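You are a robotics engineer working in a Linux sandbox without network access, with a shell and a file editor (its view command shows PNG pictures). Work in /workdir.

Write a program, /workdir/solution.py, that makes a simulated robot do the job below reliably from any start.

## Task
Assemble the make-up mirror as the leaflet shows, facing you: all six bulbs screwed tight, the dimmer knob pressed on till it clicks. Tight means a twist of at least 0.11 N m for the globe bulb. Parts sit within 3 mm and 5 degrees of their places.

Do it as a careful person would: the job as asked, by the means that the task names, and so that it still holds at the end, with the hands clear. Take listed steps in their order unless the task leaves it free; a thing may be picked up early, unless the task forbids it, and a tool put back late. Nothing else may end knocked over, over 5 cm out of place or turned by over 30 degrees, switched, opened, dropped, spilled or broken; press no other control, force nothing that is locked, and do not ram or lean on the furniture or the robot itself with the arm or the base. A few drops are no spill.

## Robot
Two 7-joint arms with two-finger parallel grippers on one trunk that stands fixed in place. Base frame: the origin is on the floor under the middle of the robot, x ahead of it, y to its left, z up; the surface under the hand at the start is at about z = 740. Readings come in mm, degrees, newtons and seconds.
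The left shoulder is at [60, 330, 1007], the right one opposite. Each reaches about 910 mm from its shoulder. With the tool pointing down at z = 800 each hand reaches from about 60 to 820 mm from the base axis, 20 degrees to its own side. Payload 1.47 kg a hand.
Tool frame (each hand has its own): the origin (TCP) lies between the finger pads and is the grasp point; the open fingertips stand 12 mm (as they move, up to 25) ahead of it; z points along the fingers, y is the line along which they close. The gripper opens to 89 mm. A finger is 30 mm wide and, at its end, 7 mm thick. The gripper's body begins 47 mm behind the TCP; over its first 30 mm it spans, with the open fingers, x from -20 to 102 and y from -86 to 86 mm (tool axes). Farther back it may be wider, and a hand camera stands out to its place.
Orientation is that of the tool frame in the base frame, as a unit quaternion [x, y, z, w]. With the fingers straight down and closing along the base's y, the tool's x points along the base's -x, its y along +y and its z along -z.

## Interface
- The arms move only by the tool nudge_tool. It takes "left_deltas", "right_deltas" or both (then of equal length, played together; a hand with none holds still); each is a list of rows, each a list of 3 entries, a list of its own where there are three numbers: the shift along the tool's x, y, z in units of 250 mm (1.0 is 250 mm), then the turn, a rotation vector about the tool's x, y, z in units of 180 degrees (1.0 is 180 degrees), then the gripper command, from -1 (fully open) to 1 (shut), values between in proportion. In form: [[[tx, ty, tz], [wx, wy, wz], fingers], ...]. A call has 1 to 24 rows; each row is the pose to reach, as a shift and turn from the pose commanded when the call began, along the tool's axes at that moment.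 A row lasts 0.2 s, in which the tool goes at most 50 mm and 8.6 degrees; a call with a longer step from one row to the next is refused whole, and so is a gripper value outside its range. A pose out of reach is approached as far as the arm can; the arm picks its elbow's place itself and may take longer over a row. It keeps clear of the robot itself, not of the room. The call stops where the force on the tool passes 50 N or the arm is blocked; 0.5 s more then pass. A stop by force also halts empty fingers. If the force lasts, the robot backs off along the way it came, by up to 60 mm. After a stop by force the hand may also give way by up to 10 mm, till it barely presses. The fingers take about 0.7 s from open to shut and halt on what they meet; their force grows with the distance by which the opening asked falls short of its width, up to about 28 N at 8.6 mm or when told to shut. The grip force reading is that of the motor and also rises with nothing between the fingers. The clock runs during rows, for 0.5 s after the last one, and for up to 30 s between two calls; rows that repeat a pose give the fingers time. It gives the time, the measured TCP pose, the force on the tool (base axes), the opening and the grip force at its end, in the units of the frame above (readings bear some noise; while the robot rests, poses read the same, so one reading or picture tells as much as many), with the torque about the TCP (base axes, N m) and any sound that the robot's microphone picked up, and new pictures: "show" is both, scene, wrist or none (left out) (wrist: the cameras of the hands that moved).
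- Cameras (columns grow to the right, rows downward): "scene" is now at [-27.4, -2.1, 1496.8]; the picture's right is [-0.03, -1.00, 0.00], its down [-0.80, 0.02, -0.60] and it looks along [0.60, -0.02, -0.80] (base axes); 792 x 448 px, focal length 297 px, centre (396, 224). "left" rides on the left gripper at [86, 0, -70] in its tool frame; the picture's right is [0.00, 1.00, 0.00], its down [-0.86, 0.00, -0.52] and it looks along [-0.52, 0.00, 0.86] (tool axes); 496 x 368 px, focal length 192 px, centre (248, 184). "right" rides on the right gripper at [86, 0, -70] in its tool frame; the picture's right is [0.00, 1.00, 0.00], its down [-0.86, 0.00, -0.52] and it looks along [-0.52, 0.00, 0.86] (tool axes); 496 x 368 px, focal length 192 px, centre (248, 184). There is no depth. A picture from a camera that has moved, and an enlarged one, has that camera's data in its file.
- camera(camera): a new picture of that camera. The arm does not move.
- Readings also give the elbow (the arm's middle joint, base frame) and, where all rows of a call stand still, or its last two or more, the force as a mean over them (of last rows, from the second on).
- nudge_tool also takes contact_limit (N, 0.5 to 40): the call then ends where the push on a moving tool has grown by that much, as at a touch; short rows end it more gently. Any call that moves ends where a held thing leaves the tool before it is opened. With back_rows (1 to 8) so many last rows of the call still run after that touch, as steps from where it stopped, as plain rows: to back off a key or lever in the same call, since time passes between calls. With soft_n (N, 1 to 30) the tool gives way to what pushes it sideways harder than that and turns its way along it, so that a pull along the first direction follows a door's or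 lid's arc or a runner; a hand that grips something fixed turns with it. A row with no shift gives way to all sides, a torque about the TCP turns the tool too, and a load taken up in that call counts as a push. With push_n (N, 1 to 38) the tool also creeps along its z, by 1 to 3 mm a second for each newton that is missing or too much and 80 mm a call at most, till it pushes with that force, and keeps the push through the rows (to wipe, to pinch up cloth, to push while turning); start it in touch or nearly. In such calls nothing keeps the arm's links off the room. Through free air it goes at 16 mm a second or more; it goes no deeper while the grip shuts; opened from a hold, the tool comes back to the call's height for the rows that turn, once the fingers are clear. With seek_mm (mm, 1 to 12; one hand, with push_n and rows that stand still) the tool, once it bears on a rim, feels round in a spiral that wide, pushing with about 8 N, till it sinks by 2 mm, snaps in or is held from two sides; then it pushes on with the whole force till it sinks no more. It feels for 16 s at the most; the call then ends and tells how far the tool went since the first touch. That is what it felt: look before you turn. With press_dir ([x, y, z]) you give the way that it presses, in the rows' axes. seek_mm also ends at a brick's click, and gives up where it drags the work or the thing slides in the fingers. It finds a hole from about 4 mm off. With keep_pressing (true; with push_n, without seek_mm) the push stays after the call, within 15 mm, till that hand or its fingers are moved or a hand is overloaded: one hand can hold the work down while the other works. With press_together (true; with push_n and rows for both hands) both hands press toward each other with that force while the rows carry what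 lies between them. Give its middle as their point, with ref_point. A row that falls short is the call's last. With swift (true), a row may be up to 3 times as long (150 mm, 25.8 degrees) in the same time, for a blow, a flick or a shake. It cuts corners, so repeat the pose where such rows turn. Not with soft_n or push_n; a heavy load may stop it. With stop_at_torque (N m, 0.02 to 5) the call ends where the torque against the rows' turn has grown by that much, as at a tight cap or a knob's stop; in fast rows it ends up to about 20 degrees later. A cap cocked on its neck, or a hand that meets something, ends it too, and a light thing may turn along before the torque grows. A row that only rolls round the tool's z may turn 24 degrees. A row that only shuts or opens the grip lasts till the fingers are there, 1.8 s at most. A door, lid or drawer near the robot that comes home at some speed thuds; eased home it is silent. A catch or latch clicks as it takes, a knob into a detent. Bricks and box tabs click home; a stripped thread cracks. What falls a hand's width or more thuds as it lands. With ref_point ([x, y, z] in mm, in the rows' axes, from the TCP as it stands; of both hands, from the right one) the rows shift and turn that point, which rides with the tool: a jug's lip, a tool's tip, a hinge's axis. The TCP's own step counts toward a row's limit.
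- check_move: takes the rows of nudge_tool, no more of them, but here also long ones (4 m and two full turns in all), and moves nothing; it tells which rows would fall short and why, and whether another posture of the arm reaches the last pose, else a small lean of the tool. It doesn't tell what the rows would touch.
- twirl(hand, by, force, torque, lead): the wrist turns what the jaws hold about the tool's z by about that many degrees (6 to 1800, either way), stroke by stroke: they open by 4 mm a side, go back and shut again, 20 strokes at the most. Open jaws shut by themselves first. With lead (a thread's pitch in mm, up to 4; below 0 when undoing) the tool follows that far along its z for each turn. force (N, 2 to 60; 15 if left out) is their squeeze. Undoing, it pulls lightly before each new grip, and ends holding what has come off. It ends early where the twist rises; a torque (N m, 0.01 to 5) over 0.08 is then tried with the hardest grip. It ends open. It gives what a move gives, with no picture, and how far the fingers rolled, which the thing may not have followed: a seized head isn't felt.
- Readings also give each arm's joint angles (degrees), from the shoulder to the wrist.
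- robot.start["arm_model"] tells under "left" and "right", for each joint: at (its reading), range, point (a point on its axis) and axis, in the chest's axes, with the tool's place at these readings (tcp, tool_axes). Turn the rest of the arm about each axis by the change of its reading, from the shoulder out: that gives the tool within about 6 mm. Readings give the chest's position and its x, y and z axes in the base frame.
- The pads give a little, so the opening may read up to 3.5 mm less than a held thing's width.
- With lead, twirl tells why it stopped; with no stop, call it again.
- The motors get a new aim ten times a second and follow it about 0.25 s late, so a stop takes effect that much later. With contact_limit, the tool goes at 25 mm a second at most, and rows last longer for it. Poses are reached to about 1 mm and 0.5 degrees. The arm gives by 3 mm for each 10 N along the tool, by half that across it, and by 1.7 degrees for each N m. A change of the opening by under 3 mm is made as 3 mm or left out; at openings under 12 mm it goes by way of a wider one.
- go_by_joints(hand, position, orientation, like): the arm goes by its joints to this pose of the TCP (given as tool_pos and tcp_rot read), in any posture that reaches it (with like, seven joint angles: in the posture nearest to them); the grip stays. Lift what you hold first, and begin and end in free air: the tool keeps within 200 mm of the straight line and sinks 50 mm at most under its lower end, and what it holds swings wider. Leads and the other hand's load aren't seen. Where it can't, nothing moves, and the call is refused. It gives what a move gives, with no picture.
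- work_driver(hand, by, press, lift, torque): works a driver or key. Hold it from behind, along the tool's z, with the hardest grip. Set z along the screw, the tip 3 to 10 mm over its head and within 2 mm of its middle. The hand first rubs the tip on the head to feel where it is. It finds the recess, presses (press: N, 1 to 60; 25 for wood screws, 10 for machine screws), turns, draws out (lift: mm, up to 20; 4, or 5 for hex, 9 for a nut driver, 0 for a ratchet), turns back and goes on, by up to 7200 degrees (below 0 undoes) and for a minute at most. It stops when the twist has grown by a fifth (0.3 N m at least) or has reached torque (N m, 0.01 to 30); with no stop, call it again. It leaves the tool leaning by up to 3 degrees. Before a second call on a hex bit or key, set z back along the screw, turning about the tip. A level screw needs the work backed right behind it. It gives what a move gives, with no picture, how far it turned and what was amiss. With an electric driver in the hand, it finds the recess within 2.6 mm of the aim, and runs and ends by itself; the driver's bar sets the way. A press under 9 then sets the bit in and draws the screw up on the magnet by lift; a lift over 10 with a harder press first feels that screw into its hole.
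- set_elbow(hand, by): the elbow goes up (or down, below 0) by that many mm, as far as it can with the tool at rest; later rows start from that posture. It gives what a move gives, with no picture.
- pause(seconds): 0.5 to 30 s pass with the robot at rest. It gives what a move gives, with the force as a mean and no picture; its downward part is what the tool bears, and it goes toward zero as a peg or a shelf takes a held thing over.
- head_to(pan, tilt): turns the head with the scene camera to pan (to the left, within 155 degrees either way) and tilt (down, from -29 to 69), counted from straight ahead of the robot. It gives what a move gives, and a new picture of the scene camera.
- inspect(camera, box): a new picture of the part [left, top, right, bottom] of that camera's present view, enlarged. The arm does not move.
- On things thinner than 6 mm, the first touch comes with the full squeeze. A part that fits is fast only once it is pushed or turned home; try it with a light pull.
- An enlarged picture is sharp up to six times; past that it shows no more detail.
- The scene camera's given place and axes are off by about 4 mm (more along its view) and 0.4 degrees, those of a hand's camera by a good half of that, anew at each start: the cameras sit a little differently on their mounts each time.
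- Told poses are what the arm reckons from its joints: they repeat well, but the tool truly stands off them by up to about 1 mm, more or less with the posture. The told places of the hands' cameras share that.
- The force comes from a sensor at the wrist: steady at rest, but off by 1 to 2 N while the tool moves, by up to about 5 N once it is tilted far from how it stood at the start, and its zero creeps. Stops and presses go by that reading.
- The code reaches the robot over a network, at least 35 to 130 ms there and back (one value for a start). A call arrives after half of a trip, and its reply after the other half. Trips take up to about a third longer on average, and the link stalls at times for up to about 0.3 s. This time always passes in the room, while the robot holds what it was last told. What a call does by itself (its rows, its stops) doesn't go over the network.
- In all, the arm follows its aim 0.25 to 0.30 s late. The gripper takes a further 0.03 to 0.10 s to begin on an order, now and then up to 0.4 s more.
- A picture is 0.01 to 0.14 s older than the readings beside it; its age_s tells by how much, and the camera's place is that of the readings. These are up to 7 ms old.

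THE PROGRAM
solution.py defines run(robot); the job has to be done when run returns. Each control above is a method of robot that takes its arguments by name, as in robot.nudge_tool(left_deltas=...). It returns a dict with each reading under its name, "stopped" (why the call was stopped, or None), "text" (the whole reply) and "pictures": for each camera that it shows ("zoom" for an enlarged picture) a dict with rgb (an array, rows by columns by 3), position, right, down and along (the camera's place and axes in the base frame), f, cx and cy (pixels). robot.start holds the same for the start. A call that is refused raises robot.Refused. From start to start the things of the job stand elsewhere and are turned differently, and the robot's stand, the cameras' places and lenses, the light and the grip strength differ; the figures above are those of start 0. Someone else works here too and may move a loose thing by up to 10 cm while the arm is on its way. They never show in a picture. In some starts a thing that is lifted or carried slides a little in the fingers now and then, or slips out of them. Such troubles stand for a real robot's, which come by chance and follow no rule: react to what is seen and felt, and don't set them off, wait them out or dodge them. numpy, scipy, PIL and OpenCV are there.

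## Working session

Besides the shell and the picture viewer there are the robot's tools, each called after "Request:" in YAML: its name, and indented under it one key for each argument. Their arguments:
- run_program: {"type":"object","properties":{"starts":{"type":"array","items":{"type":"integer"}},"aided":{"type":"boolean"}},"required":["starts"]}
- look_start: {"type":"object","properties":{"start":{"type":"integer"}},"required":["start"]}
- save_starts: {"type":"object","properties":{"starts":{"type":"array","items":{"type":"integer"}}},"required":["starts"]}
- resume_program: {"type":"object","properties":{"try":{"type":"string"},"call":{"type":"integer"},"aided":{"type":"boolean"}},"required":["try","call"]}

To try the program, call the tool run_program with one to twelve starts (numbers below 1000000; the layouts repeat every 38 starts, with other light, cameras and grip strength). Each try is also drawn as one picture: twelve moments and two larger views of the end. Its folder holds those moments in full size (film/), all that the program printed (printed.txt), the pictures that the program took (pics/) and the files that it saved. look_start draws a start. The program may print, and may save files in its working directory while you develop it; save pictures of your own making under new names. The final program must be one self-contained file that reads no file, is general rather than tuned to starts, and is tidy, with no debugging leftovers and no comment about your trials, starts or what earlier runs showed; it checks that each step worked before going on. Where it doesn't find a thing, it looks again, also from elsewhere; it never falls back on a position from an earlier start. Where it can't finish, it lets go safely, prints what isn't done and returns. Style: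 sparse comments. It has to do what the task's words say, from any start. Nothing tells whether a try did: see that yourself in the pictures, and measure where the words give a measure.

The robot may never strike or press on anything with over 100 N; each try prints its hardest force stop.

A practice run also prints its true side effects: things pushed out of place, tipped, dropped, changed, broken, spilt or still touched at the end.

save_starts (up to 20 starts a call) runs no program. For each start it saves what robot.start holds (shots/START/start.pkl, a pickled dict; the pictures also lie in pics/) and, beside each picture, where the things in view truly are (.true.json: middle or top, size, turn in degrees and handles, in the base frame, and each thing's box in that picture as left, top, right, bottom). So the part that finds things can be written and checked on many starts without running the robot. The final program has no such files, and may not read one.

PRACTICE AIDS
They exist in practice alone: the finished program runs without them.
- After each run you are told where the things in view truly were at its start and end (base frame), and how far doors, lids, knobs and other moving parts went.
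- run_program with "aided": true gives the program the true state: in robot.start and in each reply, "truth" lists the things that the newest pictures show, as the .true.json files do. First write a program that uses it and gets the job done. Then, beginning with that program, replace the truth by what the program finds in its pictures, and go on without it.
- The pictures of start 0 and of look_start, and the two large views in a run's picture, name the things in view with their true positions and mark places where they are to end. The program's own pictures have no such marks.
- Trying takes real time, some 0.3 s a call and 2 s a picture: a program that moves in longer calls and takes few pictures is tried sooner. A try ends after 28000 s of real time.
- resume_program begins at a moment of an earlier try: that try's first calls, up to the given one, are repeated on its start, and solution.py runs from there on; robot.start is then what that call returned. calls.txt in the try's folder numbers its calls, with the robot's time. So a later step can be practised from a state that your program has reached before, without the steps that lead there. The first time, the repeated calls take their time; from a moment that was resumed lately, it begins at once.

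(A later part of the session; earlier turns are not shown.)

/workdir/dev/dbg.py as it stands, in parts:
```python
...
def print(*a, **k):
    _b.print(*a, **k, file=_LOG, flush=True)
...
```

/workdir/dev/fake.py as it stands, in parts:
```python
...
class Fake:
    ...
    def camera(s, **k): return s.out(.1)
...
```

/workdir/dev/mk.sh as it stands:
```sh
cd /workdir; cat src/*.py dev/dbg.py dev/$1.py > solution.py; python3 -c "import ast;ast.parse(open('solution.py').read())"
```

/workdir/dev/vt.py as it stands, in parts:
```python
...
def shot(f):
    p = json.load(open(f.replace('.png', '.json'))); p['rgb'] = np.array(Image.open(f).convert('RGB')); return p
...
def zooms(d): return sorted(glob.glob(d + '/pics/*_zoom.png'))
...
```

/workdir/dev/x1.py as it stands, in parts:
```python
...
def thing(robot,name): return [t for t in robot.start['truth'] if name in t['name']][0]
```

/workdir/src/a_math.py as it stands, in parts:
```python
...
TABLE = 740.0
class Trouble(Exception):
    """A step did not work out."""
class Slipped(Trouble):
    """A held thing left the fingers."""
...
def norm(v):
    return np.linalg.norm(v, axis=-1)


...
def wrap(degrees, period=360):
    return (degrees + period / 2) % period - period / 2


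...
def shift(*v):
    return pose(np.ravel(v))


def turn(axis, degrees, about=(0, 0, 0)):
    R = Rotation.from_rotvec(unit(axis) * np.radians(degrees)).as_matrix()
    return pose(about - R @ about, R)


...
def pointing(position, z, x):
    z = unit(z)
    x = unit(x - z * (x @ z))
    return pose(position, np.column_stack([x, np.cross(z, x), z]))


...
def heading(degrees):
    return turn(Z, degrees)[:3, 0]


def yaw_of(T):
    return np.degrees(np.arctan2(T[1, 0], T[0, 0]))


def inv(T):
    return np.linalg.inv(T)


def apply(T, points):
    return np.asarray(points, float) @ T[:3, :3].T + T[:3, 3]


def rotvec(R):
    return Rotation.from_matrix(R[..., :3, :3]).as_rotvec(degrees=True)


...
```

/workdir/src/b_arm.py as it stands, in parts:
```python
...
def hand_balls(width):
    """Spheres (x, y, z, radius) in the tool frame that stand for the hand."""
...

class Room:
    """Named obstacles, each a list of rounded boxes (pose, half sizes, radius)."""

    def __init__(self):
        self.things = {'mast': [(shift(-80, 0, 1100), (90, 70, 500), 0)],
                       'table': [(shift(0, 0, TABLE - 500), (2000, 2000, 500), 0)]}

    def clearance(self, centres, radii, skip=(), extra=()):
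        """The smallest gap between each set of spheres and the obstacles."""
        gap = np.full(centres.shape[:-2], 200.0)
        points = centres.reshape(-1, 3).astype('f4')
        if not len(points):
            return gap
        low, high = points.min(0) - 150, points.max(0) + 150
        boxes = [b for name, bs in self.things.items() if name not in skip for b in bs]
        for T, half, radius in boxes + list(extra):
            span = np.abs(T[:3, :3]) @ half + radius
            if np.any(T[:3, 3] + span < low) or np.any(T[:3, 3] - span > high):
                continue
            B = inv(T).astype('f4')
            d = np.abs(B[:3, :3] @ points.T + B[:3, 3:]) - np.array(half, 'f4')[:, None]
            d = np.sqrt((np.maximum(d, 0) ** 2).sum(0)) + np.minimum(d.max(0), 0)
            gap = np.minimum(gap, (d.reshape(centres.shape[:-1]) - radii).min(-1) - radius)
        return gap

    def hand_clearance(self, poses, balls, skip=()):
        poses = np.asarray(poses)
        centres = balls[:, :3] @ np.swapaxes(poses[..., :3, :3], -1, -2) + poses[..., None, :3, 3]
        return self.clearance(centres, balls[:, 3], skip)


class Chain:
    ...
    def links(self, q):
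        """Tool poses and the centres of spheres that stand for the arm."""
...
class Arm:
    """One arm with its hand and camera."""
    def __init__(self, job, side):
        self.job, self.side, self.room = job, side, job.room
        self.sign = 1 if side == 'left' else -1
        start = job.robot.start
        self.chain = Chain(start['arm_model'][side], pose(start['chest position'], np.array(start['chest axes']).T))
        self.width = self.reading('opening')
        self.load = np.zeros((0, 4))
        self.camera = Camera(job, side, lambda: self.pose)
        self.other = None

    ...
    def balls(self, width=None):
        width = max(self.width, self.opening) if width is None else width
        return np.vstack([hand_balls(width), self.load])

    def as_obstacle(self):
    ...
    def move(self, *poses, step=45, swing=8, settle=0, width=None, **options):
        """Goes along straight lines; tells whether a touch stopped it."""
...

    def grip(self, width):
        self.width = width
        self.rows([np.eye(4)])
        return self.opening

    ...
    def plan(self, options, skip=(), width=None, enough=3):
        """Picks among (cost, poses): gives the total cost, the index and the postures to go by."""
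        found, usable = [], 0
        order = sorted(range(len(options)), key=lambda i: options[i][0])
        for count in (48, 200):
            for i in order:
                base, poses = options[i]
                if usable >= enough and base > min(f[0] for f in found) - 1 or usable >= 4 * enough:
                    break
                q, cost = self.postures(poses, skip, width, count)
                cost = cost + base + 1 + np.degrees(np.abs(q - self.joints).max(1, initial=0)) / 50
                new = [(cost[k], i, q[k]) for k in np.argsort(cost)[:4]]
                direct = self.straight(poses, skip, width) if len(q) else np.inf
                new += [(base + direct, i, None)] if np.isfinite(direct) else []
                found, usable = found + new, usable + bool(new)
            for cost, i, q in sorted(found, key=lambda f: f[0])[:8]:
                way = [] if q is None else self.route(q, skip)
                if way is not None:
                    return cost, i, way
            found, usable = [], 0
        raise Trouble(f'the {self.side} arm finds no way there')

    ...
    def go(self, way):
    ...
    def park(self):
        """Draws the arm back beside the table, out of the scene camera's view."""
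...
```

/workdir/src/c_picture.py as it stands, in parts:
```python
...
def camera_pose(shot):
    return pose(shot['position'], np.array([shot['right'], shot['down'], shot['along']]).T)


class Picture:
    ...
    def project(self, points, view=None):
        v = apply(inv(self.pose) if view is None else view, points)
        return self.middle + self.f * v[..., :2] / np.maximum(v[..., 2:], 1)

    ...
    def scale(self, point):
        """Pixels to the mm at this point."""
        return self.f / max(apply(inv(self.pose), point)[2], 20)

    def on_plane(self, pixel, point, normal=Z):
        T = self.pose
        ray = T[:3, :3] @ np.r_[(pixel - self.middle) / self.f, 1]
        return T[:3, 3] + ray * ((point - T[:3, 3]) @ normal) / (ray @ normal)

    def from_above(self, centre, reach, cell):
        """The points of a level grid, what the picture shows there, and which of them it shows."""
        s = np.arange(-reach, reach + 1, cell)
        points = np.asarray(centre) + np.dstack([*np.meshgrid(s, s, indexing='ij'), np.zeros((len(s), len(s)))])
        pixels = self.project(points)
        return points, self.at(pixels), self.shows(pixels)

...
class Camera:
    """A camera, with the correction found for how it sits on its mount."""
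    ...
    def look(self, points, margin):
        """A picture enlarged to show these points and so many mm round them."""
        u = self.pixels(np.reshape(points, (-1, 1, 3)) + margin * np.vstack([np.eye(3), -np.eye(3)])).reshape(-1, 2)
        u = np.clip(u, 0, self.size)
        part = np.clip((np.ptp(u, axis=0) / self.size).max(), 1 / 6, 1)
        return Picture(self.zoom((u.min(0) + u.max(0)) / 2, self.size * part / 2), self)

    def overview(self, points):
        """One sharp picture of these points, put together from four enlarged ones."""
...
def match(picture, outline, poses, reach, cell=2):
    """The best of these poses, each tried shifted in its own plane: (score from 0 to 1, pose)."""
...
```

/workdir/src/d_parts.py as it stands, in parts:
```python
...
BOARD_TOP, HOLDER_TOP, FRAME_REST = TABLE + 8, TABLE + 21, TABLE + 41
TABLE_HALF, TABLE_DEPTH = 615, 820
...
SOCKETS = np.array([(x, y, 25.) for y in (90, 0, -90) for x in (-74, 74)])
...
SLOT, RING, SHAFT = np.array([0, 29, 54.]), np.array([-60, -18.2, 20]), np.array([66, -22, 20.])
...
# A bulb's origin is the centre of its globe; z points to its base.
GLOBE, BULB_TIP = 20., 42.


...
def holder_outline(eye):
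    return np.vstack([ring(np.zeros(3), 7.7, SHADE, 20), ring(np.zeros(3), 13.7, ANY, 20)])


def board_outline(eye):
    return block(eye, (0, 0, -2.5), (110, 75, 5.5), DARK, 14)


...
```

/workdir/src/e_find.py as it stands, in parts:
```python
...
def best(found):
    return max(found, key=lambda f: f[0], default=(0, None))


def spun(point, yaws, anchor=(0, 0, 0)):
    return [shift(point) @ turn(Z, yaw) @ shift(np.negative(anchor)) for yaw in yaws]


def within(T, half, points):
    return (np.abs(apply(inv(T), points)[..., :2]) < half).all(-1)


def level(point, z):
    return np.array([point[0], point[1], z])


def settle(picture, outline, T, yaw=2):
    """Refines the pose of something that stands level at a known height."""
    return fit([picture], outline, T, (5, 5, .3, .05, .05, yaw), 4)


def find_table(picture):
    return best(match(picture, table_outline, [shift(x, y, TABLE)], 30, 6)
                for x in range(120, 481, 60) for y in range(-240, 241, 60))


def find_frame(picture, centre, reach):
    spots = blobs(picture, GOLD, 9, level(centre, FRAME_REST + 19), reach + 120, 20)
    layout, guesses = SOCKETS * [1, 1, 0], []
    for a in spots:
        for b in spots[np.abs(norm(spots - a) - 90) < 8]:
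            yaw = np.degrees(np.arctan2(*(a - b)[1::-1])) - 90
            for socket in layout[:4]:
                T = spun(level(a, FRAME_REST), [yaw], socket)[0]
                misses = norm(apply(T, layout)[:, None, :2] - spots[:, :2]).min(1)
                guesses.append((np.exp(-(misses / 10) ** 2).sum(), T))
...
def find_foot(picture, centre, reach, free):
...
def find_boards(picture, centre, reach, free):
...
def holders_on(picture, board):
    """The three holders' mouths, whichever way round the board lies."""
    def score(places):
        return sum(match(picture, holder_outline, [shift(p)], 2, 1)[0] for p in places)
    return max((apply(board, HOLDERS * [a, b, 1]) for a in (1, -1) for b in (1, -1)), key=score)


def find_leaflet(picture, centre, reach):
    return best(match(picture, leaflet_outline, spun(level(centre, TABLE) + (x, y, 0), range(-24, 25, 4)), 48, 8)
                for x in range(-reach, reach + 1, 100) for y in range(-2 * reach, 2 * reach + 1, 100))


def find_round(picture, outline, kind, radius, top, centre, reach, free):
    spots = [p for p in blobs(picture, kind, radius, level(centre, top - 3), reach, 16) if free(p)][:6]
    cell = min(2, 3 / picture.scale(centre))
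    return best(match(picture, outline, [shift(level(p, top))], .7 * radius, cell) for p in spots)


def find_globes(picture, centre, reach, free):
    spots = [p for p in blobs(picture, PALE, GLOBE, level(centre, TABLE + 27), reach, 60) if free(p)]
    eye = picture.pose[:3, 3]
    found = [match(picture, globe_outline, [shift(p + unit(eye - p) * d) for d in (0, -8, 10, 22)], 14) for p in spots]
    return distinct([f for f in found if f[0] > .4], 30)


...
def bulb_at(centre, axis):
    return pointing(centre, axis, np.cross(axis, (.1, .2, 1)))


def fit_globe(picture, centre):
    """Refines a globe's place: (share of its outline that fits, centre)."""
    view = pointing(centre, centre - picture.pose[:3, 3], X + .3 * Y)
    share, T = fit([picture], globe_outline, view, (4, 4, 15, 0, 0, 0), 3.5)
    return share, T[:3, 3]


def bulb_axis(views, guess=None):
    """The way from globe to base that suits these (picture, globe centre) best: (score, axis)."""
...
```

```bash
cd /workdir; python3 - <<'E'
s=open('/workdir/src/b_arm.py').read()
old=s[s.index("        for T, half, radius in boxes + list(extra):"):s.index("            gap = np.minimum(gap, (d.reshape")]
new='''        for T, half, radius in boxes + list(extra):
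            span = np.abs(T[:3, :3]) @ (half[0], *half)[-3:] + radius
            if np.any(T[:3, 3] + span < low) or np.any(T[:3, 3] - span > high):
                continue
            B = inv(T).astype('f4')
            d = np.abs(B[:3, :3] @ points.T + B[:3, 3:])
            d = (d if len(half) == 3 else np.stack([np.hypot(d[0], d[1]), d[2]])) - np.array(half, 'f4')[:, None]
            d = np.sqrt((np.maximum(d, 0) ** 2).sum(0)) + np.minimum(d.max(0), 0)
'''
s=s.replace(old,new)
s=s.replace('''"""Named obstacles, each a list of rounded boxes (pose, half sizes, radius)."""''','''"""Named obstacles, each a list of (pose, half sizes, rounding): boxes or, with two sizes, cylinders."""''')
s=s.replace('''class Room:''','''def as_balls(shape):
    rows = []
    for T, half, rounding in shape:
        half = (half[0], *half)[-3:]
        r = min(half)
        ticks = [np.linspace(r - h, h - r, 1 + int(np.ceil((h - r) / 14))) for h in half]
        rows += [(*p, r + rounding) for p in apply(T, np.stack(np.meshgrid(*ticks), -1).reshape(-1, 3))]
    return np.array(rows)


class Room:''')
s=s.replace('''        self.load = np.zeros((0, 4))
''','''        self.held, self.grasp = None, np.eye(4)
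''')
s=s.replace('''        return np.vstack([hand_balls(width), self.load])
''','''        if not self.held:
            return hand_balls(width)
        load = as_balls(SHAPES[self.held.split()[0]])
        return np.vstack([hand_balls(width), np.c_[apply(inv(self.grasp), load[:, :3]), load[:, 3]]])

    @property
    def load(self):
        """The pose of the held thing."""
        return self.pose @ inv(self.grasp)

    def strain(self, poses):
        """A rough cost for poses near the end of the arm's reach."""
        poses = np.asarray(poses)
        stretch = norm(poses[..., :3, 3] - 269 * poses[..., :3, 2] - self.chain.points[1])
        return np.where(stretch > 725, np.inf, (np.maximum(0, stretch - 620) + np.maximum(0, 300 - stretch)) / 25)
''')
open('/workdir/src/b_arm.py','w').write(s)
s=open('/workdir/src/d_parts.py').read()
s=s.replace("GLOBE, BULB_TIP = 20., 42.\n","""GLOBE, BULB_TIP = 20., 41.

SHAPES = {
    'bulb': [(shift(0, 0, 0), (0, 0, 0), GLOBE), (shift(0, 0, 19), (0, 0, 0), 10.5), (shift(0, 0, 31), (0, 0, 4), 7)],
    'knob': [(shift(0, 0, -9), (13, 9), 0)],
    'dish': [(shift(0, 0, -13), (28, 13), 0)],
    'foot': [(shift(0, 0, 10), (100, 57.5, 10), 0), (shift(SLOT - 17 * Z), (33, 17, 17), 0),
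             (shift(RING + 2.5 * Z), (25, 2.5), 0), (shift(SHAFT + 7 * Z), (3, 7), 0)],
    'frame': [(shift(0, 0, 0), (98, 120, 9), 0), (shift(0, -151, 0), (23, 31, 9), 0)]
    + [(shift(s - 8 * Z), (11, 8), 0) for s in SOCKETS],
    'rest': [(shift(0, -35, -35), (95, 155, 6), 0)] + [(shift(0, y, -21), (88, 13, 12), 0) for y in (95, -92)],
    'board': [(shift(0, 0, -2.5), (110, 75, 5.5), 0)],
    'holder': [(shift(0, 0, -6.5), (13.7, 6.5), 0)],
    'leaflet': [(turn(Y, 20) @ shift(15, 0, 142), (15, 212, 142), 0), (shift(145, 0, 130), (55, 212, 135), 0)],
    'cloth': [(shift(0, 0, 35), (0, 0, 0), 0)],
}
""").replace("    'cloth': [(shift(0, 0, 35), (0, 0, 0), 0)],\n","")
open('/workdir/src/d_parts.py','w').write(s)
s=open('/workdir/src/e_find.py').read()
s=s.replace('''def find_table(picture):
    return best(match(picture, table_outline, [shift(x, y, TABLE)], 30, 6)
                for x in range(120, 481, 60) for y in range(-240, 241, 60))
''','''def find_table(picture):
    """The middle of the table's front edge."""
    return best(match(picture, table_outline, [shift(x, y, TABLE)], 30, 6)
                for x in range(120, 481, 60) for y in range(-240, 241, 60))[1][:3, 3]


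def find_cloth(picture, centre, reach):
    """Boxes round large pink heaps."""
    points, layers, seen = picture.from_above(level(centre, TABLE + 20), reach, 8)
    pink = layers @ np.float32(PINK)
    count, labels = cv2.connectedComponents(((pink > np.median(pink[seen]) + .45) & seen).astype('u1'))
    heaps = [points[labels == i] for i in range(1, count) if (labels == i).sum() > 130]
    return [(shift((h.min(0) + h.max(0)) / 2), (*np.ptp(h, axis=0)[:2] / 2, 50), 0) for h in heaps]
''')
s=s.replace('''    return best(match(picture, leaflet_outline, spun(level(centre, TABLE) + (x, y, 0), range(-24, 25, 4)), 48, 8)
                for x in range(-reach, reach + 1, 100) for y in range(-2 * reach, 2 * reach + 1, 100))
''','''    score, T = best(match(picture, leaflet_outline, spun(level(centre, TABLE) + (x, y, 0), range(-24, 25, 4)), 48, 8)
                    for x in range(0, reach, 100) for y in range(-reach, reach + 1, 100))
    return match(picture, leaflet_outline, [T @ turn(Z, a) for a in range(-4, 5)], 16)
''')
s+='''

def fit_bulb(picture, T, doubt=6):
    return fit([picture], bulb_outline, T, (2, 2, 2, doubt, doubt, 0), 2.5)


def pointer_yaw(picture, T):
    """The knob's pose, turned so that its y runs along the dark pointer."""
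    yaws = np.arange(0, 360., 1)
    rays = np.array([apply(T @ turn(Z, yaw), np.outer(np.linspace(4.5, 10, 8), Y)) for yaw in yaws])
    light = picture.at(picture.project(rays))[..., 0].mean(1)
    dark = np.maximum(0, (np.median(light) + light.min()) / 2 - light)
    first = yaws[light.argmin()]
    off = wrap(yaws - first)
    return T @ turn(Z, first + np.average(off, weights=dark * (np.abs(off) < 20) + 1e-9))
'''
open('/workdir/src/e_find.py','w').write(s)
E
cat > src/f_bench.py <<'E'


# ---------------------------------------------------------------- the bench

ROUND = {'knob': (knob_outline, np.add(GOLD, (.4, 0, 0)), 13, 18), 'dish': (dish_outline, PINK, 28, 26)}


def leaning(point, tilt, toward, roll):
    """A pose at a point whose z points down, leaning toward a heading."""
    return shift(point) @ turn(Z, toward) @ turn(Y, 180 - tilt) @ turn(Z, roll)


class Bench:
    """The robot at its table: what stands where, and the ways to look, take and put."""

    def __init__(self, robot):
        self.robot, self.state, self.room = robot, robot.start, Room()
        self.left, self.right = self.arms = Arm(self, 'left'), Arm(self, 'right')
        self.left.other, self.right.other = self.right, self.left
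        self.scene = self.table = None
        self.places, self.fitted, self.count = {}, set(), 0

    def call(self, name, **arguments):
        self.state = {**self.state, **getattr(self.robot, name)(**arguments)}
        return self.state

    def note(self, name, T):
        self.places[name] = T
        self.room.things[name] = [(T @ S, half, r) for S, half, r in SHAPES[name.split()[0]]]

    def add(self, kind, T):
        self.count += 1
        self.note(f'{kind} {self.count}', T)
        return f'{kind} {self.count}'

    def forget(self, *names):
        for name in names:
            self.places.pop(name, None)
            self.room.things.pop(name, None)

    def loose(self, kind):
        return [name for name in self.places if name.startswith(kind) and name not in self.fitted]

    def spot(self, name):
        return self.places[name][:3, 3]

    def arms_by(self, point):
        return self.arms if point[1] > self.table[1] else self.arms[::-1]

    def free(self, point, *names):
        """Whether a point lies over the table and not over the large things."""
        areas = {'frame': (shift(0, 0, 0), (96, 118)), 'foot': (shift(0, 0, 0), (98, 55)), 'leaflet': (shift(300, 0, 0), (305, 240))}
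        return (abs(point[1] - self.table[1]) < TABLE_HALF - 15 and point[0] > self.table[0] - 40 and
                not any(within(self.places[n] @ S, half, point) for n, (S, half) in areas.items()
                        if n in self.places and n not in names and self.places[n][2, 2] > .9))

    def floor(self, point):
        on_board = any(within(self.places[name], (110, 75), point) for name in self.loose('board'))
        return BOARD_TOP if on_board else TABLE

    # -- the scene camera

    def find_walls(self):
        self.call('head_to', pan=0, tilt=52)
        self.scene = Camera(self, 'scene', lambda: np.eye(4))
        self.table = find_table(Picture(self.scene.lens, self.scene))
        x, y = self.table[:2]
        self.room.things['walls'] = [(shift(0, y - TABLE_HALF - 485, 1000), (2000, 500, 2000), 0),
                                     (shift(x + TABLE_DEPTH + 470, 0, 1000), (500, 2000, 2000), 0),
                                     (shift(x + 660, y + TABLE_HALF + 485, 1000), (500, 500, 2000), 0)]

    def survey(self):
        """Draws both arms back and notes everything that isn't fitted yet."""
        for arm in self.arms:
            arm.park()
        centre, reach = self.table + (330, 0, 0), 700
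        picture = self.scene.overview([self.table + (x, y, 0) for x in (-30, 680) for y in (-570, 570)])
        if 'leaflet' not in self.places:
            self.room.things['cloth'] = find_cloth(picture, centre, reach)
            score, T = find_leaflet(picture, centre, 400)
            if score > .6:
                self.note('leaflet', T)
        if 'frame' not in self.fitted:
            score, T = find_frame(picture, centre, reach)
            if score > .5:
                self.note('frame', T)
                self.note('rest', self.places.get('rest', T))
            else:
                self.forget('frame')
        if 'frame' not in self.fitted:
            score, T = find_foot(picture, centre, reach, lambda p: self.free(p, 'foot'))
            self.note('foot', T) if score > .5 else self.forget('foot')
        rest = self.places.get('rest', shift(0, 0, 0)) @ shift(0, -35, 0)
        boards = find_boards(picture, centre, reach, lambda p: self.free(p) and not within(rest, (105, 165), p))
        self.forget(*self.loose('board'), *self.loose('holder'), *self.loose('bulb'))
        for _, T in boards:
            self.add('board', T)
            for mouth in holders_on(picture, T):
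                self.add('holder', shift(mouth))
        for name in ROUND:
            if name not in self.fitted and not self.note_round(name, picture, centre, reach):
                self.forget(name)
        self.note_globes(picture, centre, reach)

    def note_round(self, name, picture, centre, reach):
        outline, kind, radius, height = ROUND[name]
        score, T = find_round(picture, outline, kind, radius, BOARD_TOP + height, centre, reach, self.free)
        if score < .6:
            return False
        T = shift(picture.on_plane(picture.project(T[:3, 3]), (self.floor(T[:3, 3]) + height) * Z))
        self.note(name, settle(picture, outline, T, 0)[1])
        return True

    def note_globes(self, picture, centre, reach):
        for score, T in find_globes(picture, centre, reach, self.free):
            point = T[:3, 3]
            if any(norm(picture.project(self.spot(n)) - picture.project(point)) < 15 * picture.scale(point)
                   for n in self.fitted if n.startswith('bulb')):
                continue
            if score < .75 and fit_globe(self.scene.look(point, 30), point)[0] < .5:
                continue
            standing = picture.on_plane(picture.project(point), (BOARD_TOP + BULB_TIP) * Z)
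            if all(norm((standing - self.spot(h))[:2]) > 7 for h in self.loose('holder')):
                standing = picture.on_plane(picture.project(point), (self.floor(point) + GLOBE) * Z)
            self.add('bulb', bulb_at(standing, -Z))

    # -- the hand cameras

    def calibrate(self, arm):
        """Finds how a hand's camera sits, from three views of the frame with the wrist rolled."""
        F = self.places['frame']
        middle = apply(F, 25 * Z)
        toward = yaw_of(pointing(middle, Z, middle - arm.chain.points[1]))
        views = [(tilt / 10, [leaning(middle, tilt, toward, roll + sense * d) @ shift(0, 0, -215) for d in (0, 100, 200)])
                 for tilt in (0, 15, 30) for roll in range(0, 360, 60) for sense in (1, -1)]
        views = [(cost + arm.strain(poses[0]), poses) for cost, poses in views]
        pictures = []
        for T in views[arm.reach(views)][1]:
            if pictures:
                arm.move(T, swing=20, settle=1)
            pictures.append(arm.camera.look(apply(F, SOCKETS), 35))
        score, F = find_frame(pictures[0], middle, 110)
        arm.camera.mount = np.zeros(6)
        share = 0
        if score > .4:
            share, F = fit(pictures, frame_outline, F, (8, 8, .3, .1, .1, 2), 8, mount=(2.5, 2.5, 5, .25, .25, .25))
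        if share < .65:
            arm.camera.mount = np.zeros(6)
            raise Trouble(f'the {arm.side} camera does not see the frame well')
        self.note('frame', F)

    def hover(self, arm, point, distance=250, away=None):
        """Brings the hand's camera over a point."""
        toward = yaw_of(pointing(point, Z, point - arm.chain.points[1])) if away is None else away
        views = [(tilt / 12, leaning(point, tilt, toward, roll) @ shift(0, 0, -distance) @ inv(arm.camera.offset))
                 for tilt in ((0, 15, 30) if away is None else (20, 30)) for roll in range(0, 360, 30)]
        arm.reach([(cost + arm.strain(T), [T]) for cost, T in views])

    def look_round(self, arm, point, away=None, reach=125):
        """Looks down on a point and notes anew the loose things near it."""
        self.hover(arm, point, away=away)
        picture = arm.camera.look(point, reach + 25)
        for name in self.loose('board'):
            if norm(self.spot(name) - point) < reach + 110:
                self.check_board(name, picture)
        for name in ROUND:
            if name in self.loose(name) and norm(self.spot(name) - point) < reach:
                self.note_round(name, picture, self.spot(name), 110)
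        known = {name: self.places[name] for name in self.loose('bulb')}
        self.forget(*[name for name, T in known.items() if norm((T[:3, 3] - point)[:2]) < reach - 30])
        for score, T in find_globes(picture, point, reach, self.free):
            share, centre = fit_globe(picture, T[:3, 3])
            if share < .5 or not -6 < centre[2] - TABLE - GLOBE < 60:
                continue
            close = arm.camera.look(centre, 48)
            centre = fit_globe(close, centre)[1]
            T = bulb_at(centre, -Z)
            if not self.holder_under(centre):
                T = fit_bulb(close, bulb_at(centre, bulb_axis([(close, centre)])[1]))[1]
            same = [name for name, K in known.items() if norm(K[:3, 3] - centre) < 30]
            self.note(same[0], T) if same else self.add('bulb', T)
        return picture

    def check_board(self, name, picture):
        """Follows a board, with its holders, to where a picture shows it."""
        board = self.places[name]
        holders = [h for h in self.loose('holder') if within(board, (110, 75), self.spot(h))]
        mouths = [apply(inv(board), self.spot(h)) for h in holders]

        def outline(eye):
            return np.vstack([board_outline(eye)] + [holder_outline(eye) + np.r_[m, np.zeros(9)] for m in mouths])

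        score, T = match(picture, outline, [board @ turn(Z, a) for a in range(-3, 4)], 10)
        if score > .25:
            T = settle(picture, outline, T)[1]
            self.note(name, T)
            for holder, mouth in zip(holders, mouths):
                self.note(holder, shift(apply(T, mouth)))

    def holder_under(self, centre):
        near = [h for h in self.loose('holder') if norm(self.spot(h) + (BULB_TIP - 13) * Z - centre) < 9]
        return near[0] if near else None

    # -- taking and putting

    def roomy(self, poses, width, back=(0, 12, 25, 45, 70), skip=()):
        """The least gap that the hand keeps on its way along its z to each of these poses."""
        lanes = np.asarray(poses)[:, None] @ np.array([shift(0, 0, -b) for b in back])
        return self.room.hand_clearance(lanes, hand_balls(width), skip).min(1)

    def take(self, arm, name, grasps, size, refit, width=None):
        """Grips a thing by one of these (cost, pose in its own frame) and lifts it clear."""
        width, T = width or size + 11, self.places[name]
        poses = T @ np.array([G for _, G in grasps])
        gaps = self.roomy(poses, width)
        costs = np.array([c for c, _ in grasps]) + arm.strain(poses) + np.where(gaps > .5, np.maximum(0, 4 - gaps), np.inf)
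        G = grasps[arm.reach([(c, [P @ shift(0, 0, -70), P, shift(0, 0, 55) @ P]) for c, P in zip(costs, poses)], width=width)][1]
        share, found = refit(arm.camera.look(T[:3, 3], size / 2 + 28), T)
        if share < .5 or norm(found[:3, 3] - T[:3, 3]) > 10:
            raise Trouble(f'the {name.split()[0]} is not where it was')
        self.note(name, found)
        P = shift(found[:3, 3] - T[:3, 3]) @ T @ G
        arm.move(P @ shift(0, 0, -32))
        if arm.move(P, step=5, settle=1, contact_limit=5):
            raise Trouble(f'the fingers met something by the {name.split()[0]}')
        if abs(arm.grip(0) - size + 1.5) > 4:
            arm.grip(width)
            raise Trouble(f'the fingers missed the {name.split()[0]}')
        arm.held, arm.grasp = name, inv(found) @ arm.pose
        self.forget(name)
        arm.move(shift(0, 0, 15) @ arm.pose, shift(0, 0, 55) @ arm.pose, step=20)

    def check_hold(self, arm, size, refit):
        """Looks how the held thing sits in the fingers."""
        picture = arm.camera.look(arm.load[:3, 3], size / 2 + 28)
        share, T = refit(picture, arm.load)
        if abs(arm.opening - size + 1.5) > 5:
            raise Slipped(f'the {arm.held.split()[0]} left the fingers')
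        if share > .35:
            arm.grasp = inv(T) @ arm.pose
        return picture

    def release(self, arm, width, back=65):
        name, T = arm.held, arm.load
        arm.grip(width)
        arm.held = None
        self.note(name, T)
        arm.move(arm.pose @ shift(0, 0, -back), step=25)
E
python3 - <<'E'
s=open('/workdir/src/b_arm.py').read()
s=s.replace("order = sorted(range(len(options)), key=lambda i: options[i][0])","order = sorted((i for i, o in enumerate(options) if np.isfinite(o[0])), key=lambda i: options[i][0])[:60]")
open('/workdir/src/b_arm.py','w').write(s)
E
```

```text
(no output)
```

```bash
cd /workdir; python3 - <<'E'
s=open('/workdir/src/b_arm.py').read()
s=s.replace('''    def grip(self, width):''','''    def roll(self, degrees, advance=0., pace=22, **options):
        """Rolls the hand about its z; tells whether something stopped it."""
        n = int(np.ceil(abs(degrees) / pace))
        shares = np.minimum(np.arange(1, n + 2) / n, 1)
        return bool(self.rows([shift(0, 0, advance * s) @ turn(Z, degrees * s) for s in shares], **options))

    def grip(self, width):''')
open('/workdir/src/b_arm.py','w').write(s)
s=open('/workdir/src/f_bench.py').read()
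s=s.replace('''        for T in views[arm.reach(views)][1]:
            if pictures:
                arm.move(T, swing=20, settle=1)
''','''        first, second, _ = views[arm.reach(views)][1]
        for _ in range(3):
            if pictures:
                arm.roll(rotvec(inv(first) @ second)[2])
''')
open('/workdir/src/f_bench.py','w').write(s)
E
sh dev/mk.sh e10
```

```text
(no output)
```

Request:
run_program:
  starts: [1]
  aided: true

```text
start 1: the program ran to its end; ended at 68 s after 53 calls; force stops 0; side effects: bm bulb4 is still touched; picture: runs/011_start1/film.png
truly, at the start (base frame, mm): mirror foot middle [663.0, -140.0, 767.0], turned -100.0 degrees; mirror frame middle [418.0, -119.0, 789.0], turned 6.0 degrees; ring dish middle [587.0, 183.0, 761.0], turned -92.0 degrees; dimmer knob middle [463.0, -446.0, 757.0], turned -100.0 degrees; globe bulb middle [481.0, 162.0, 764.0], turned 23.0 degrees; globe bulb middle [596.0, 86.0, 769.0], turned 93.0 degrees; globe bulb middle [665.0, 191.0, 764.0], turned -71.0 degrees; globe bulb middle [413.0, -366.0, 761.0], turned 119.0 degrees; globe bulb middle [492.0, -366.0, 767.0], turned 146.0 degrees; globe bulb middle [622.0, -347.0, 764.0], turned 70.0 degrees; grey bulb board middle [556.0, 155.0, 750.0], turned -92.0 degrees; frame rest middle [418.0, -123.0, 756.0], turned -84.0 degrees; black bulb board middle [531.0, -401.0, 750.0], turned -95.0 degrees
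truly, at the end (base frame, mm): mirror foot middle [663.0, -140.0, 767.0], turned -100.0 degrees; mirror frame middle [418.0, -119.0, 789.0], turned 6.0 degrees; ring dish middle [587.0, 183.0, 761.0], turned -92.0 degrees; dimmer knob middle [463.0, -446.0, 757.0], turned -100.0 degrees; globe bulb middle [481.0, 162.0, 764.0], turned 23.0 degrees; globe bulb middle [596.0, 86.0, 769.0], turned 93.0 degrees; globe bulb middle [665.0, 191.0, 764.0], turned -71.0 degrees; globe bulb middle [325.0, -367.0, 1081.0], turned 19.0 degrees; globe bulb middle [492.0, -366.0, 767.0], turned 146.0 degrees; globe bulb middle [622.0, -347.0, 764.0], turned 69.0 degrees; black bulb board middle [531.0, -401.0, 750.0], turned -95.0 degrees; frame rest middle [418.0, -123.0, 756.0], turned -84.0 degrees
FAILED    self.go(way)
    ~~~~~~~^^^^^
  File "solution.py", line 439, in go
    raise Trouble(f'a move was refused: {refusal}')
<run_path>.Trouble: a move was refused: it found no way there; nothing moved
```

```bash
cd /workdir; cut -c1-230 runs/011_start1/log.txt | head -90
```

```text
#1 t=1.1 head L pan=0 tilt=52 p=[444.6 128.5 1037.8] F=[-0.1 0.0 0.1] T=[0.00 -0.02 0.00] op=88.8 q=[52 -10 -23 115 -4 74 -149] 
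>> survey
#2 t=5.2 go_b L  p=[316.3 366.0 1102.1] F=[0.1 -0.5 -0.3] T=[0.06 0.00 0.00] op=88.8 q=[-7 -42 -1 130 -0 92 1] 
#3 t=8.7 go_b R  p=[315.4 -365.5 1102.5] F=[0.1 -0.1 -0.2] T=[0.02 0.01 0.01] op=88.8 q=[-8 -42 -0 130 0 92 0] 
    frame at [417.9 -123.2 789.1] err [-0.1 -4.2 0.1] yaw 6.1/6.0 tilt 0.0/0 (#9)
    foot at [665.3 -145.0 767.0] err [2.3 -5.0 0.0] yaw -100.1/-100.0 tilt 0.0/0 (#9)
    knob at [462.9 -451.6 757.0] err [-0.1 -5.6 0.0] yaw 0.0/-100.0 tilt 0.0/0 (#9)
    dish at [588.7 179.8 761.0] err [1.7 -3.2 0.0] yaw -0.0/-92.0 tilt 0.0/0 (#9)
    bulb 9 at [658.7 185.7 757.3] err [-6.3 -5.3 -6.7] yaw -26.6/-71.0 tilt 0.0/68 (#9)
    bulb 10 at [473.2 165.7 757.3] err [-7.8 3.7 -6.7] yaw -26.6/23.0 tilt 0.0/70 (#9)
    bulb 11 at [608.8 88.0 757.3] err [12.8 2.0 -11.7] yaw -26.6/93.0 tilt 0.0/93 (#9)
    bulb 12 at [489.6 -383.2 757.3] err [-2.4 -17.2 -9.7] yaw -26.6/146.0 tilt 0.0/88 (#9)
    bulb 13 at [401.5 -375.5 749.3] err [-11.5 -9.5 -11.7] yaw -26.6/119.0 tilt 0.0/92 (#9)
    bulb 14 at [618.8 -362.7 757.3] err [-3.2 -15.7 -6.7] yaw -26.6/70.0 tilt 0.0/70 (#9)
>> calibrate left
#10 t=16.2 go_b L  p=[413.8 -93.2 1020.3] F=[0.1 -0.1 -0.2] T=[0.00 0.01 0.01] op=88.8 q=[33 16 20 90 -5 76 -57] 
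   cam [85.65 -1.06 -71.56]
#12 t=18.0 nudg6 L  p=[414.4 -92.0 1021.1] F=[-0.1 0.0 0.1] T=[0.00 -0.01 0.01] op=88.8 q=[41 15 10 90 -3 76 42] 
   cam [87.06 0.51 -71.35]
#14 t=19.8 nudg6 L  p=[414.3 -91.8 1020.9] F=[0.0 0.1 -0.1] T=[-0.01 0.00 0.01] op=88.8 q=[49 15 1 90 -0 76 140] 
   cam [84.60 1.40 -71.46]
   mount [ 1.43 -2.36  0.41 -0.04  0.09  0.02]
    frame at [418.6 -119.7 789.2] err [0.6 -0.7 0.2] yaw 6.1/6.0 tilt 0.0/0 (#15)
#16 t=24.1 go_b L  p=[315.9 366.3 1102.4] F=[0.0 -0.2 0.0] T=[0.02 0.00 0.02] op=88.8 q=[-8 -42 -0 130 -0 92 0] 
>> calibrate right
#17 t=27.7 nudg8 R  p=[414.1 -88.8 1019.9] F=[-0.1 0.2 0.1] T=[-0.03 -0.02 0.00] op=88.8 q=[-5 -12 36 118 7 72 54] 
   cam [86.50 0.25 -70.57]
#19 t=29.5 nudg6 R  p=[414.2 -89.3 1020.3] F=[0.0 -0.1 -0.1] T=[0.02 0.01 0.00] op=88.8 q=[6 -11 26 118 5 71 -44] 
   cam [85.20 0.62 -70.50]
#21 t=31.4 nudg6 R  p=[414.3 -89.4 1020.1] F=[0.1 0.1 0.0] T=[-0.02 0.02 0.01] op=88.8 q=[16 -10 17 119 3 71 -143] 
   cam [85.36 -0.55 -70.19]
   mount [-1.4  -0.35 -0.8  -0.1  -0.09 -0.03]
    frame at [417.8 -119.3 788.8] err [-0.2 -0.3 -0.2] yaw 6.2/6.0 tilt 0.0/0 (#22)
#23 t=35.5 go_b R  p=[316.0 -365.5 1102.0] F=[-0.4 0.1 0.1] T=[-0.01 -0.03 0.01] op=88.8 q=[-8 -42 0 130 0 92 -0] 
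>> survey
    frame at [417.9 -119.3 789.0] err [-0.1 -0.3 -0.0] yaw 6.2/6.0 tilt 0.0/0 (#30)
    foot at [664.3 -140.4 766.9] err [1.3 -0.4 -0.1] yaw -100.0/-100.0 tilt 0.0/0 (#30)
    knob at [463.0 -445.2 757.0] err [-0.0 0.8 0.0] yaw 0.0/-100.0 tilt 0.0/0 (#30)
    dish at [587.6 182.5 761.0] err [0.6 -0.5 0.0] yaw -0.0/-92.0 tilt 0.0/0 (#30)
    bulb 23 at [656.0 187.4 757.3] err [-9.0 -3.6 -6.7] yaw -26.6/-71.0 tilt 0.0/68 (#30)
    bulb 24 at [606.8 90.0 757.3] err [10.8 4.0 -11.7] yaw -26.6/93.0 tilt 0.0/93 (#30)
    bulb 25 at [473.2 167.7 757.3] err [-7.8 5.7 -6.7] yaw -26.6/23.0 tilt 0.0/70 (#30)
    bulb 26 at [487.2 -376.6 757.3] err [-4.8 -10.6 -9.7] yaw -26.6/146.0 tilt 0.0/88 (#30)
    bulb 27 at [403.8 -370.1 749.3] err [-9.2 -4.1 -11.7] yaw -26.6/119.0 tilt 0.0/92 (#30)
    bulb 28 at [618.8 -356.7 757.3] err [-3.2 -9.7 -6.7] yaw -26.6/70.0 tilt 0.0/70 (#30)
== saved prepare at call 30
>> look_round right
#31 t=43.4 go_b R  p=[382.3 -399.6 905.3] F=[-0.4 -0.4 0.1] T=[0.04 -0.04 0.00] op=88.8 q=[30 -50 -61 158 -18 44 -64] 
   cam [85.50 0.92 -71.05]
   cam [85.60 1.00 -71.10]
   cam [85.66 1.00 -71.19]
    knob at [463.6 -446.9 757.0] err [0.6 -0.9 0.0] yaw 0.0/-100.0 tilt 0.0/0 (#34)
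    bulb 26 at [492.0 -367.7 767.4] err [0.0 -1.7 0.4] yaw -22.3/146.0 tilt 84.0/88 (#34)
    bulb 27 at [412.6 -366.8 759.4] err [-0.4 -0.8 -1.6] yaw -66.2/119.0 tilt 82.3/92 (#34)
>> stand_bulb right bulb 27
>> take right bulb 27
#35 t=51.4 go_b R  p=[350.7 -392.1 823.5] F=[0.2 -0.3 0.1] T=[0.03 0.02 0.05] op=88.8 q=[40 -34 -103 164 -123 -10 35] 
#36 t=52.3 nudg2 R  p=[350.9 -393.7 823.6] F=[-0.2 0.0 0.1] T=[0.00 -0.02 0.01] op=50.7 q=[41 -34 -104 164 -123 -11 35] 
   cam [85.89 0.52 -70.37]
#38 t=53.2 nudg1 R  p=[374.5 -381.2 794.2] F=[-0.2 -0.3 0.0] T=[0.03 -0.01 0.02] op=50.7 q=[51 -50 -111 162 -131 5 39] 
#39 t=55.4 nudg8 R contact_limit=5 p=[393.5 -373.2 771.5] F=[-0.2 -0.3 0.1] T=[0.02 -0.01 0.02] op=50.7 q=[58 -59 -115 159 -134 13 40] 
#40 t=57.1 nudg1 R  p=[393.5 -373.3 771.6] F=[-0.3 0.0 -0.2] T=[0.01 -0.05 0.00] op=39.2 q=[58 -59 -115 158 -134 13 40] 
#41 t=58.2 nudg3 R  p=[393.8 -373.8 826.7] F=[-0.6 -0.6 -0.6] T=[0.06 -0.11 0.03] op=39.2 q=[50 -42 -101 162 -119 0 38] 
   grasp [-0.2 0.3 14.3] axis [0.79 0.01 0.62] tool [0.62 0.26 -0.74]
>> check_hold right
   cam [85.81 0.36 -70.63]
   grasp [0.5 0.4 13.1] axis [0.78 0.01 0.63]
    bulb 27 at [412.3 -366.6 817.9] err [-1.7 -0.6 1.9] yaw -68.4/118.0 tilt 93.1/92 (#42)
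!! stand_bulb: a move was refused: it found no way there; nothing moved
d: it found no way there; nothing moved

During handling of the above exception, another exception occurred:

Traceback (most recent call last):
  File "solution.py", line 1405, in steps
    for n in names: getattr(job, n)(); save(job, n)
                    ~~~~~~~~~~~~~~~^^
  File "solution.py", line 1266, in stand_bulbs
    waiting = set() if self.stand_bulb(arm, name) else waiting | {name}
                       ~~~~~~~~~~~~~~~^^^^^^^^^^^
  File "solution.py", line 1361, in g
    try: r = f(self, *a, **k)
             ~^^^^^^^^^^^^^^^
  File "solution.py", line 1311, in stand_bulb
    T = places[arm.reach(ways)][1]
               ~~~~~~~~~^^^^^^
  File "solution.py", line 426, in reach
    self.go(way)
    ~~~~~~~^^^^^
  File "solution.py", line 439, in go
```

```bash
cd /workdir; cat > dev/off.py <<'E'
"""offline: load a saved job state"""
exec(open('/workdir/dev/vt.py').read())
exec(open('/workdir/dev/dbg.py').read())
class Dummy:
    class Refused(Exception): pass
    start = {}
def load(run, tag): return begin(Dummy(), f'/workdir/runs/{run}/state_{tag}.pkl')
E
cat > dev/t6.py <<'E'
exec(open('/workdir/dev/off.py').read())
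j=load('011_start1','failed'); arm=j.right; name=arm.held
places=j.bulb_places(arm,name); costs=j.place_costs(arm,name,places,[arm.grasp])[0]
ways=[(c,[shift(0,0,up)@T@arm.grasp for up in (60,0)]) for c,(_,T) in zip(costs,places)]
c,i,way=arm.plan(ways); print(c,ways[i][1][0][:3,2:].T,np.degrees(arm.joints),np.degrees(way))
s=np.linspace(0,1,9)[:,None]; Q=arm.joints+(way[0]-arm.joints)*s
T,C=arm.chain.links(Q); print(T[:,:3,3]); print(arm.gaps(Q))
print(np.degrees(arm.chain.limits).T)
# camera offset regression
log={int(l.split()[0][1:]):l for l in open('/workdir/runs/011_start1/log.txt') if l.startswith('#')}
N=np.array([[0,1,0],[-.856,0,-.517],[-.517,0,.856]]).T; A=[];b=[]
for f in zooms('/workdir/runs/011_start1'):
    n=int(os.path.basename(f)[:3]); sh=shot(f)
    if sh['position'][2]>1400: continue
    l=log[max(k for k in log if k<n)]; p=np.array(re.search(r'p=\[(.*?)\]',l).group(1).split(),float); R=camera_pose(sh)[:3,:3]@N.T
    left=l.split()[3]=='L'; A.append(np.c_[R,np.eye(3)*left,np.eye(3)*(not left)]); b.append(np.array(sh['position'])-p); print(n,l.split()[0],(b[-1]-R@[85.7,0,-70.2]))
x=np.linalg.lstsq(np.vstack(A),np.concatenate(b),rcond=None)[0]; print(x,np.std(np.vstack(A)@x-np.concatenate(b)))
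E
python3 dev/t6.py
```

```text
3.108303165197239 [[ -0.32   0.71  -0.63]
 [485.59 117.97 857.62]] [  50.5  -42.3 -101.2  161.6 -118.8    0.2   38.4] [[109.58 -59.46 -94.09 115.55 -65.59  33.7   97.45]
 [153.68 -94.8  -90.34  99.1  -55.45  54.77 124.44]]
[[ 393.76 -373.45  826.72]
 [ 437.61 -387.99  838.17]
 [ 481.59 -393.47  853.09]
 [ 523.95 -389.78  870.15]
 [ 563.2  -377.13  888.11]
 [ 598.05 -355.93  905.95]
 [ 627.44 -326.76  922.95]
 [ 650.5  -290.3   938.73]
 [ 666.44 -247.41  953.25]]
(array([74.68, 84.22, 76.16, 71.73, 69.95, 67.36, 69.68, 77.  , 89.33]), array([ 49.2 ,  33.64,  36.45,  63.04,  81.45,  85.36, 102.01, 132.36, 141.86]))
[[-175. -116. -175.   -3. -175.  -95. -175.]
 [ 175.  118.  175.  181.  175.  178.  175.]]
13 #12 [ 0.24 -1.61  0.37]
15 #14 [ 1.22 -1.03  1.5 ]
17 #16 [  99.7  -459.3   -80.12]
21 #19 [ 0.42 -0.15  0.02]
24 #23 [ 98.66 275.57 -81.41]
26 #23 [ 98.56 275.48 -81.94]
38 #36 [31.68 -6.94 82.34]
39 #38 [  8.22 -19.47 111.84]
40 #39 [-10.8  -27.46 134.64]
44 #43 [-43.36  96.38 -19.22]
50 #44 [  77.04   -8.71 -275.29]
[  25.82   59.64 -208.6    48.57 -143.34 -164.44   64.34  156.4  -116.81] 99.85896286450935
```

```bash
cd /workdir; tail -3 runs/011_start1/calls.txt; cat > dev/e11.py <<'E'
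def run(robot):
    j = begin(robot, '/workdir/runs/011_start1/state_failed.pkl'); arm = j.right
    via = np.radians([109.58, -59.46, -94.09, 115.55, -65.59, 33.7, 97.45]); goal = np.radians([153.68, -94.8, -90.34, 99.1, -55.45, 54.77, 124.44])
    def attempt(q, tag):
        try: arm.go([q]); print(tag, 'ok', np.degrees(q).round()); return True
        except Trouble as e: print(tag, 'refused', np.degrees(q).round(), e); return False
    for target, tag in ((via, 'via'), (goal, 'goal')):
        for _ in range(4):
            q0 = arm.joints
            for s in (1, .5, .25, .08):
                if attempt(q0 + (target - q0) * s, f'{tag} {s}'): break
            else: arm.move(shift(0, 0, 40) @ arm.pose); continue
            if s == 1: break
    j.call('camera', camera='scene')
E
sh dev/mk.sh e11
```

```text
50 67.3 s inspect
51 67.4 s inspect
52 67.5 s inspect
```

Request:
resume_program:
  try: "011_start1"
  call: 42
  aided: true

```text
start 1: the program ran to its end; ended at 64 s after 5 calls; force stops 0; side effects: bm bulb4 is still touched; picture: runs/012_start1/film.png
truly, at the start (base frame, mm): mirror foot middle [663.0, -140.0, 767.0], turned -100.0 degrees; mirror frame middle [418.0, -119.0, 789.0], turned 6.0 degrees; ring dish middle [587.0, 183.0, 761.0], turned -92.0 degrees; dimmer knob middle [463.0, -446.0, 757.0], turned -100.0 degrees; globe bulb middle [481.0, 162.0, 764.0], turned 23.0 degrees; globe bulb middle [596.0, 86.0, 769.0], turned 93.0 degrees; globe bulb middle [665.0, 191.0, 764.0], turned -71.0 degrees; globe bulb middle [413.0, -366.0, 761.0], turned 119.0 degrees; globe bulb middle [492.0, -366.0, 767.0], turned 146.0 degrees; globe bulb middle [622.0, -347.0, 764.0], turned 70.0 degrees; grey bulb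 board middle [556.0, 155.0, 750.0], turned -92.0 degrees; frame rest middle [418.0, -123.0, 756.0], turned -84.0 degrees; black bulb board middle [531.0, -401.0, 750.0], turned -95.0 degrees
truly, at the end (base frame, mm): mirror foot middle [663.0, -140.0, 767.0], turned -100.0 degrees; mirror frame middle [418.0, -119.0, 789.0], turned 6.0 degrees; ring dish middle [587.0, 183.0, 761.0], turned -92.0 degrees; dimmer knob middle [463.0, -446.0, 757.0], turned -100.0 degrees; globe bulb middle [481.0, 162.0, 764.0], turned 23.0 degrees; globe bulb middle [596.0, 86.0, 769.0], turned 93.0 degrees; globe bulb middle [665.0, 191.0, 764.0], turned -71.0 degrees; globe bulb middle [482.0, 127.0, 836.0], turned -48.0 degrees; globe bulb middle [492.0, -366.0, 767.0], turned 146.0 degrees; globe bulb middle [622.0, -347.0, 764.0], turned 69.0 degrees; grey bulb board middle [556.0, 155.0, 750.0], turned -92.0 degrees; frame rest middle [418.0, -123.0, 756.0], turned -84.0 degrees; bulb mirror leaflet middle [876.0, 172.0, 873.0], turned -97.0 degrees
```

```bash
cd /workdir; cut -c1-200 runs/012_start1/log.txt; sed -n '28,52p' runs/011_start1/calls.txt | tr '\n' ';'; cut -c1-200 runs/011_start1/log.txt | tail -n +91 | grep -v '^ ' | head
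```

```text
via 1 refused [110. -59. -94. 116. -66.  34.  97.] a move was refused: it found no way there; nothing moved
#43 t=60.1 go_b R  p=[564.5 -376.5 888.3] F=[-0.4 -0.1 -0.3] T=[0.01 -0.05 0.00] op=39.2 q=[80 -51 -98 138 -91 17 67] 
via 0.5 ok [ 80. -51. -98. 138. -92.  17.  68.]
#44 t=61.9 go_b R  p=[667.0 -247.1 953.5] F=[-0.3 -0.4 0.0] T=[0.03 -0.02 0.02] op=39.2 q=[110 -59 -94 115 -65 33 97] 
via 1 ok [110. -59. -94. 116. -66.  34.  97.]
#45 t=64.3 go_b R  p=[486.1 116.7 858.4] F=[-0.2 0.0 -0.3] T=[0.03 0.00 0.00] op=39.2 q=[154 -95 -90 99 -56 55 125] 
goal 1 ok [154. -95. -90.  99. -55.  55. 124.]
28 35.9 s inspect;29 40.5 s inspect;30 40.5 s inspect;31 43.4 s go_by_joints;32 43.5 s inspect;33 43.8 s inspect;34 45.5 s inspect;35 51.4 s go_by_joints;36 52.3 s nudge_tool;37 52.4 s inspect;38 53.2 s nudge_tool;39 55.4 s nudge_tool;40 57.1 s nudge_tool;41 58.2 s nudge_tool;42 58.3 s inspect;43 61.1 s go_by_joints;44 63.5 s go_by_joints;45 63.6 s inspect;46 63.6 s inspect;47 63.7 s inspect;48 63.8 s inspect;49 67.2 s inspect;50 67.3 s inspect;51 67.4 s inspect;52 67.5 s inspect;<run_path>.Trouble: a move was refused: it found no way there; nothing moved

== saved failed at call 42
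>> survey
#43 t=61.1 go_b R  p=[394.3 -490.6 843.1] F=[0.0 -0.3 -0.1] T=[0.03 0.00 0.03] op=39.2 q=[32 -36 -76 161 -78 20 9] 
#44 t=63.5 go_b R  p=[316.6 -365.6 1102.4] F=[-0.1 -0.1 0.0] T=[0.02 -0.02 0.01] op=39.2 q=[-8 -42 -0 130 0 92 0] 
```

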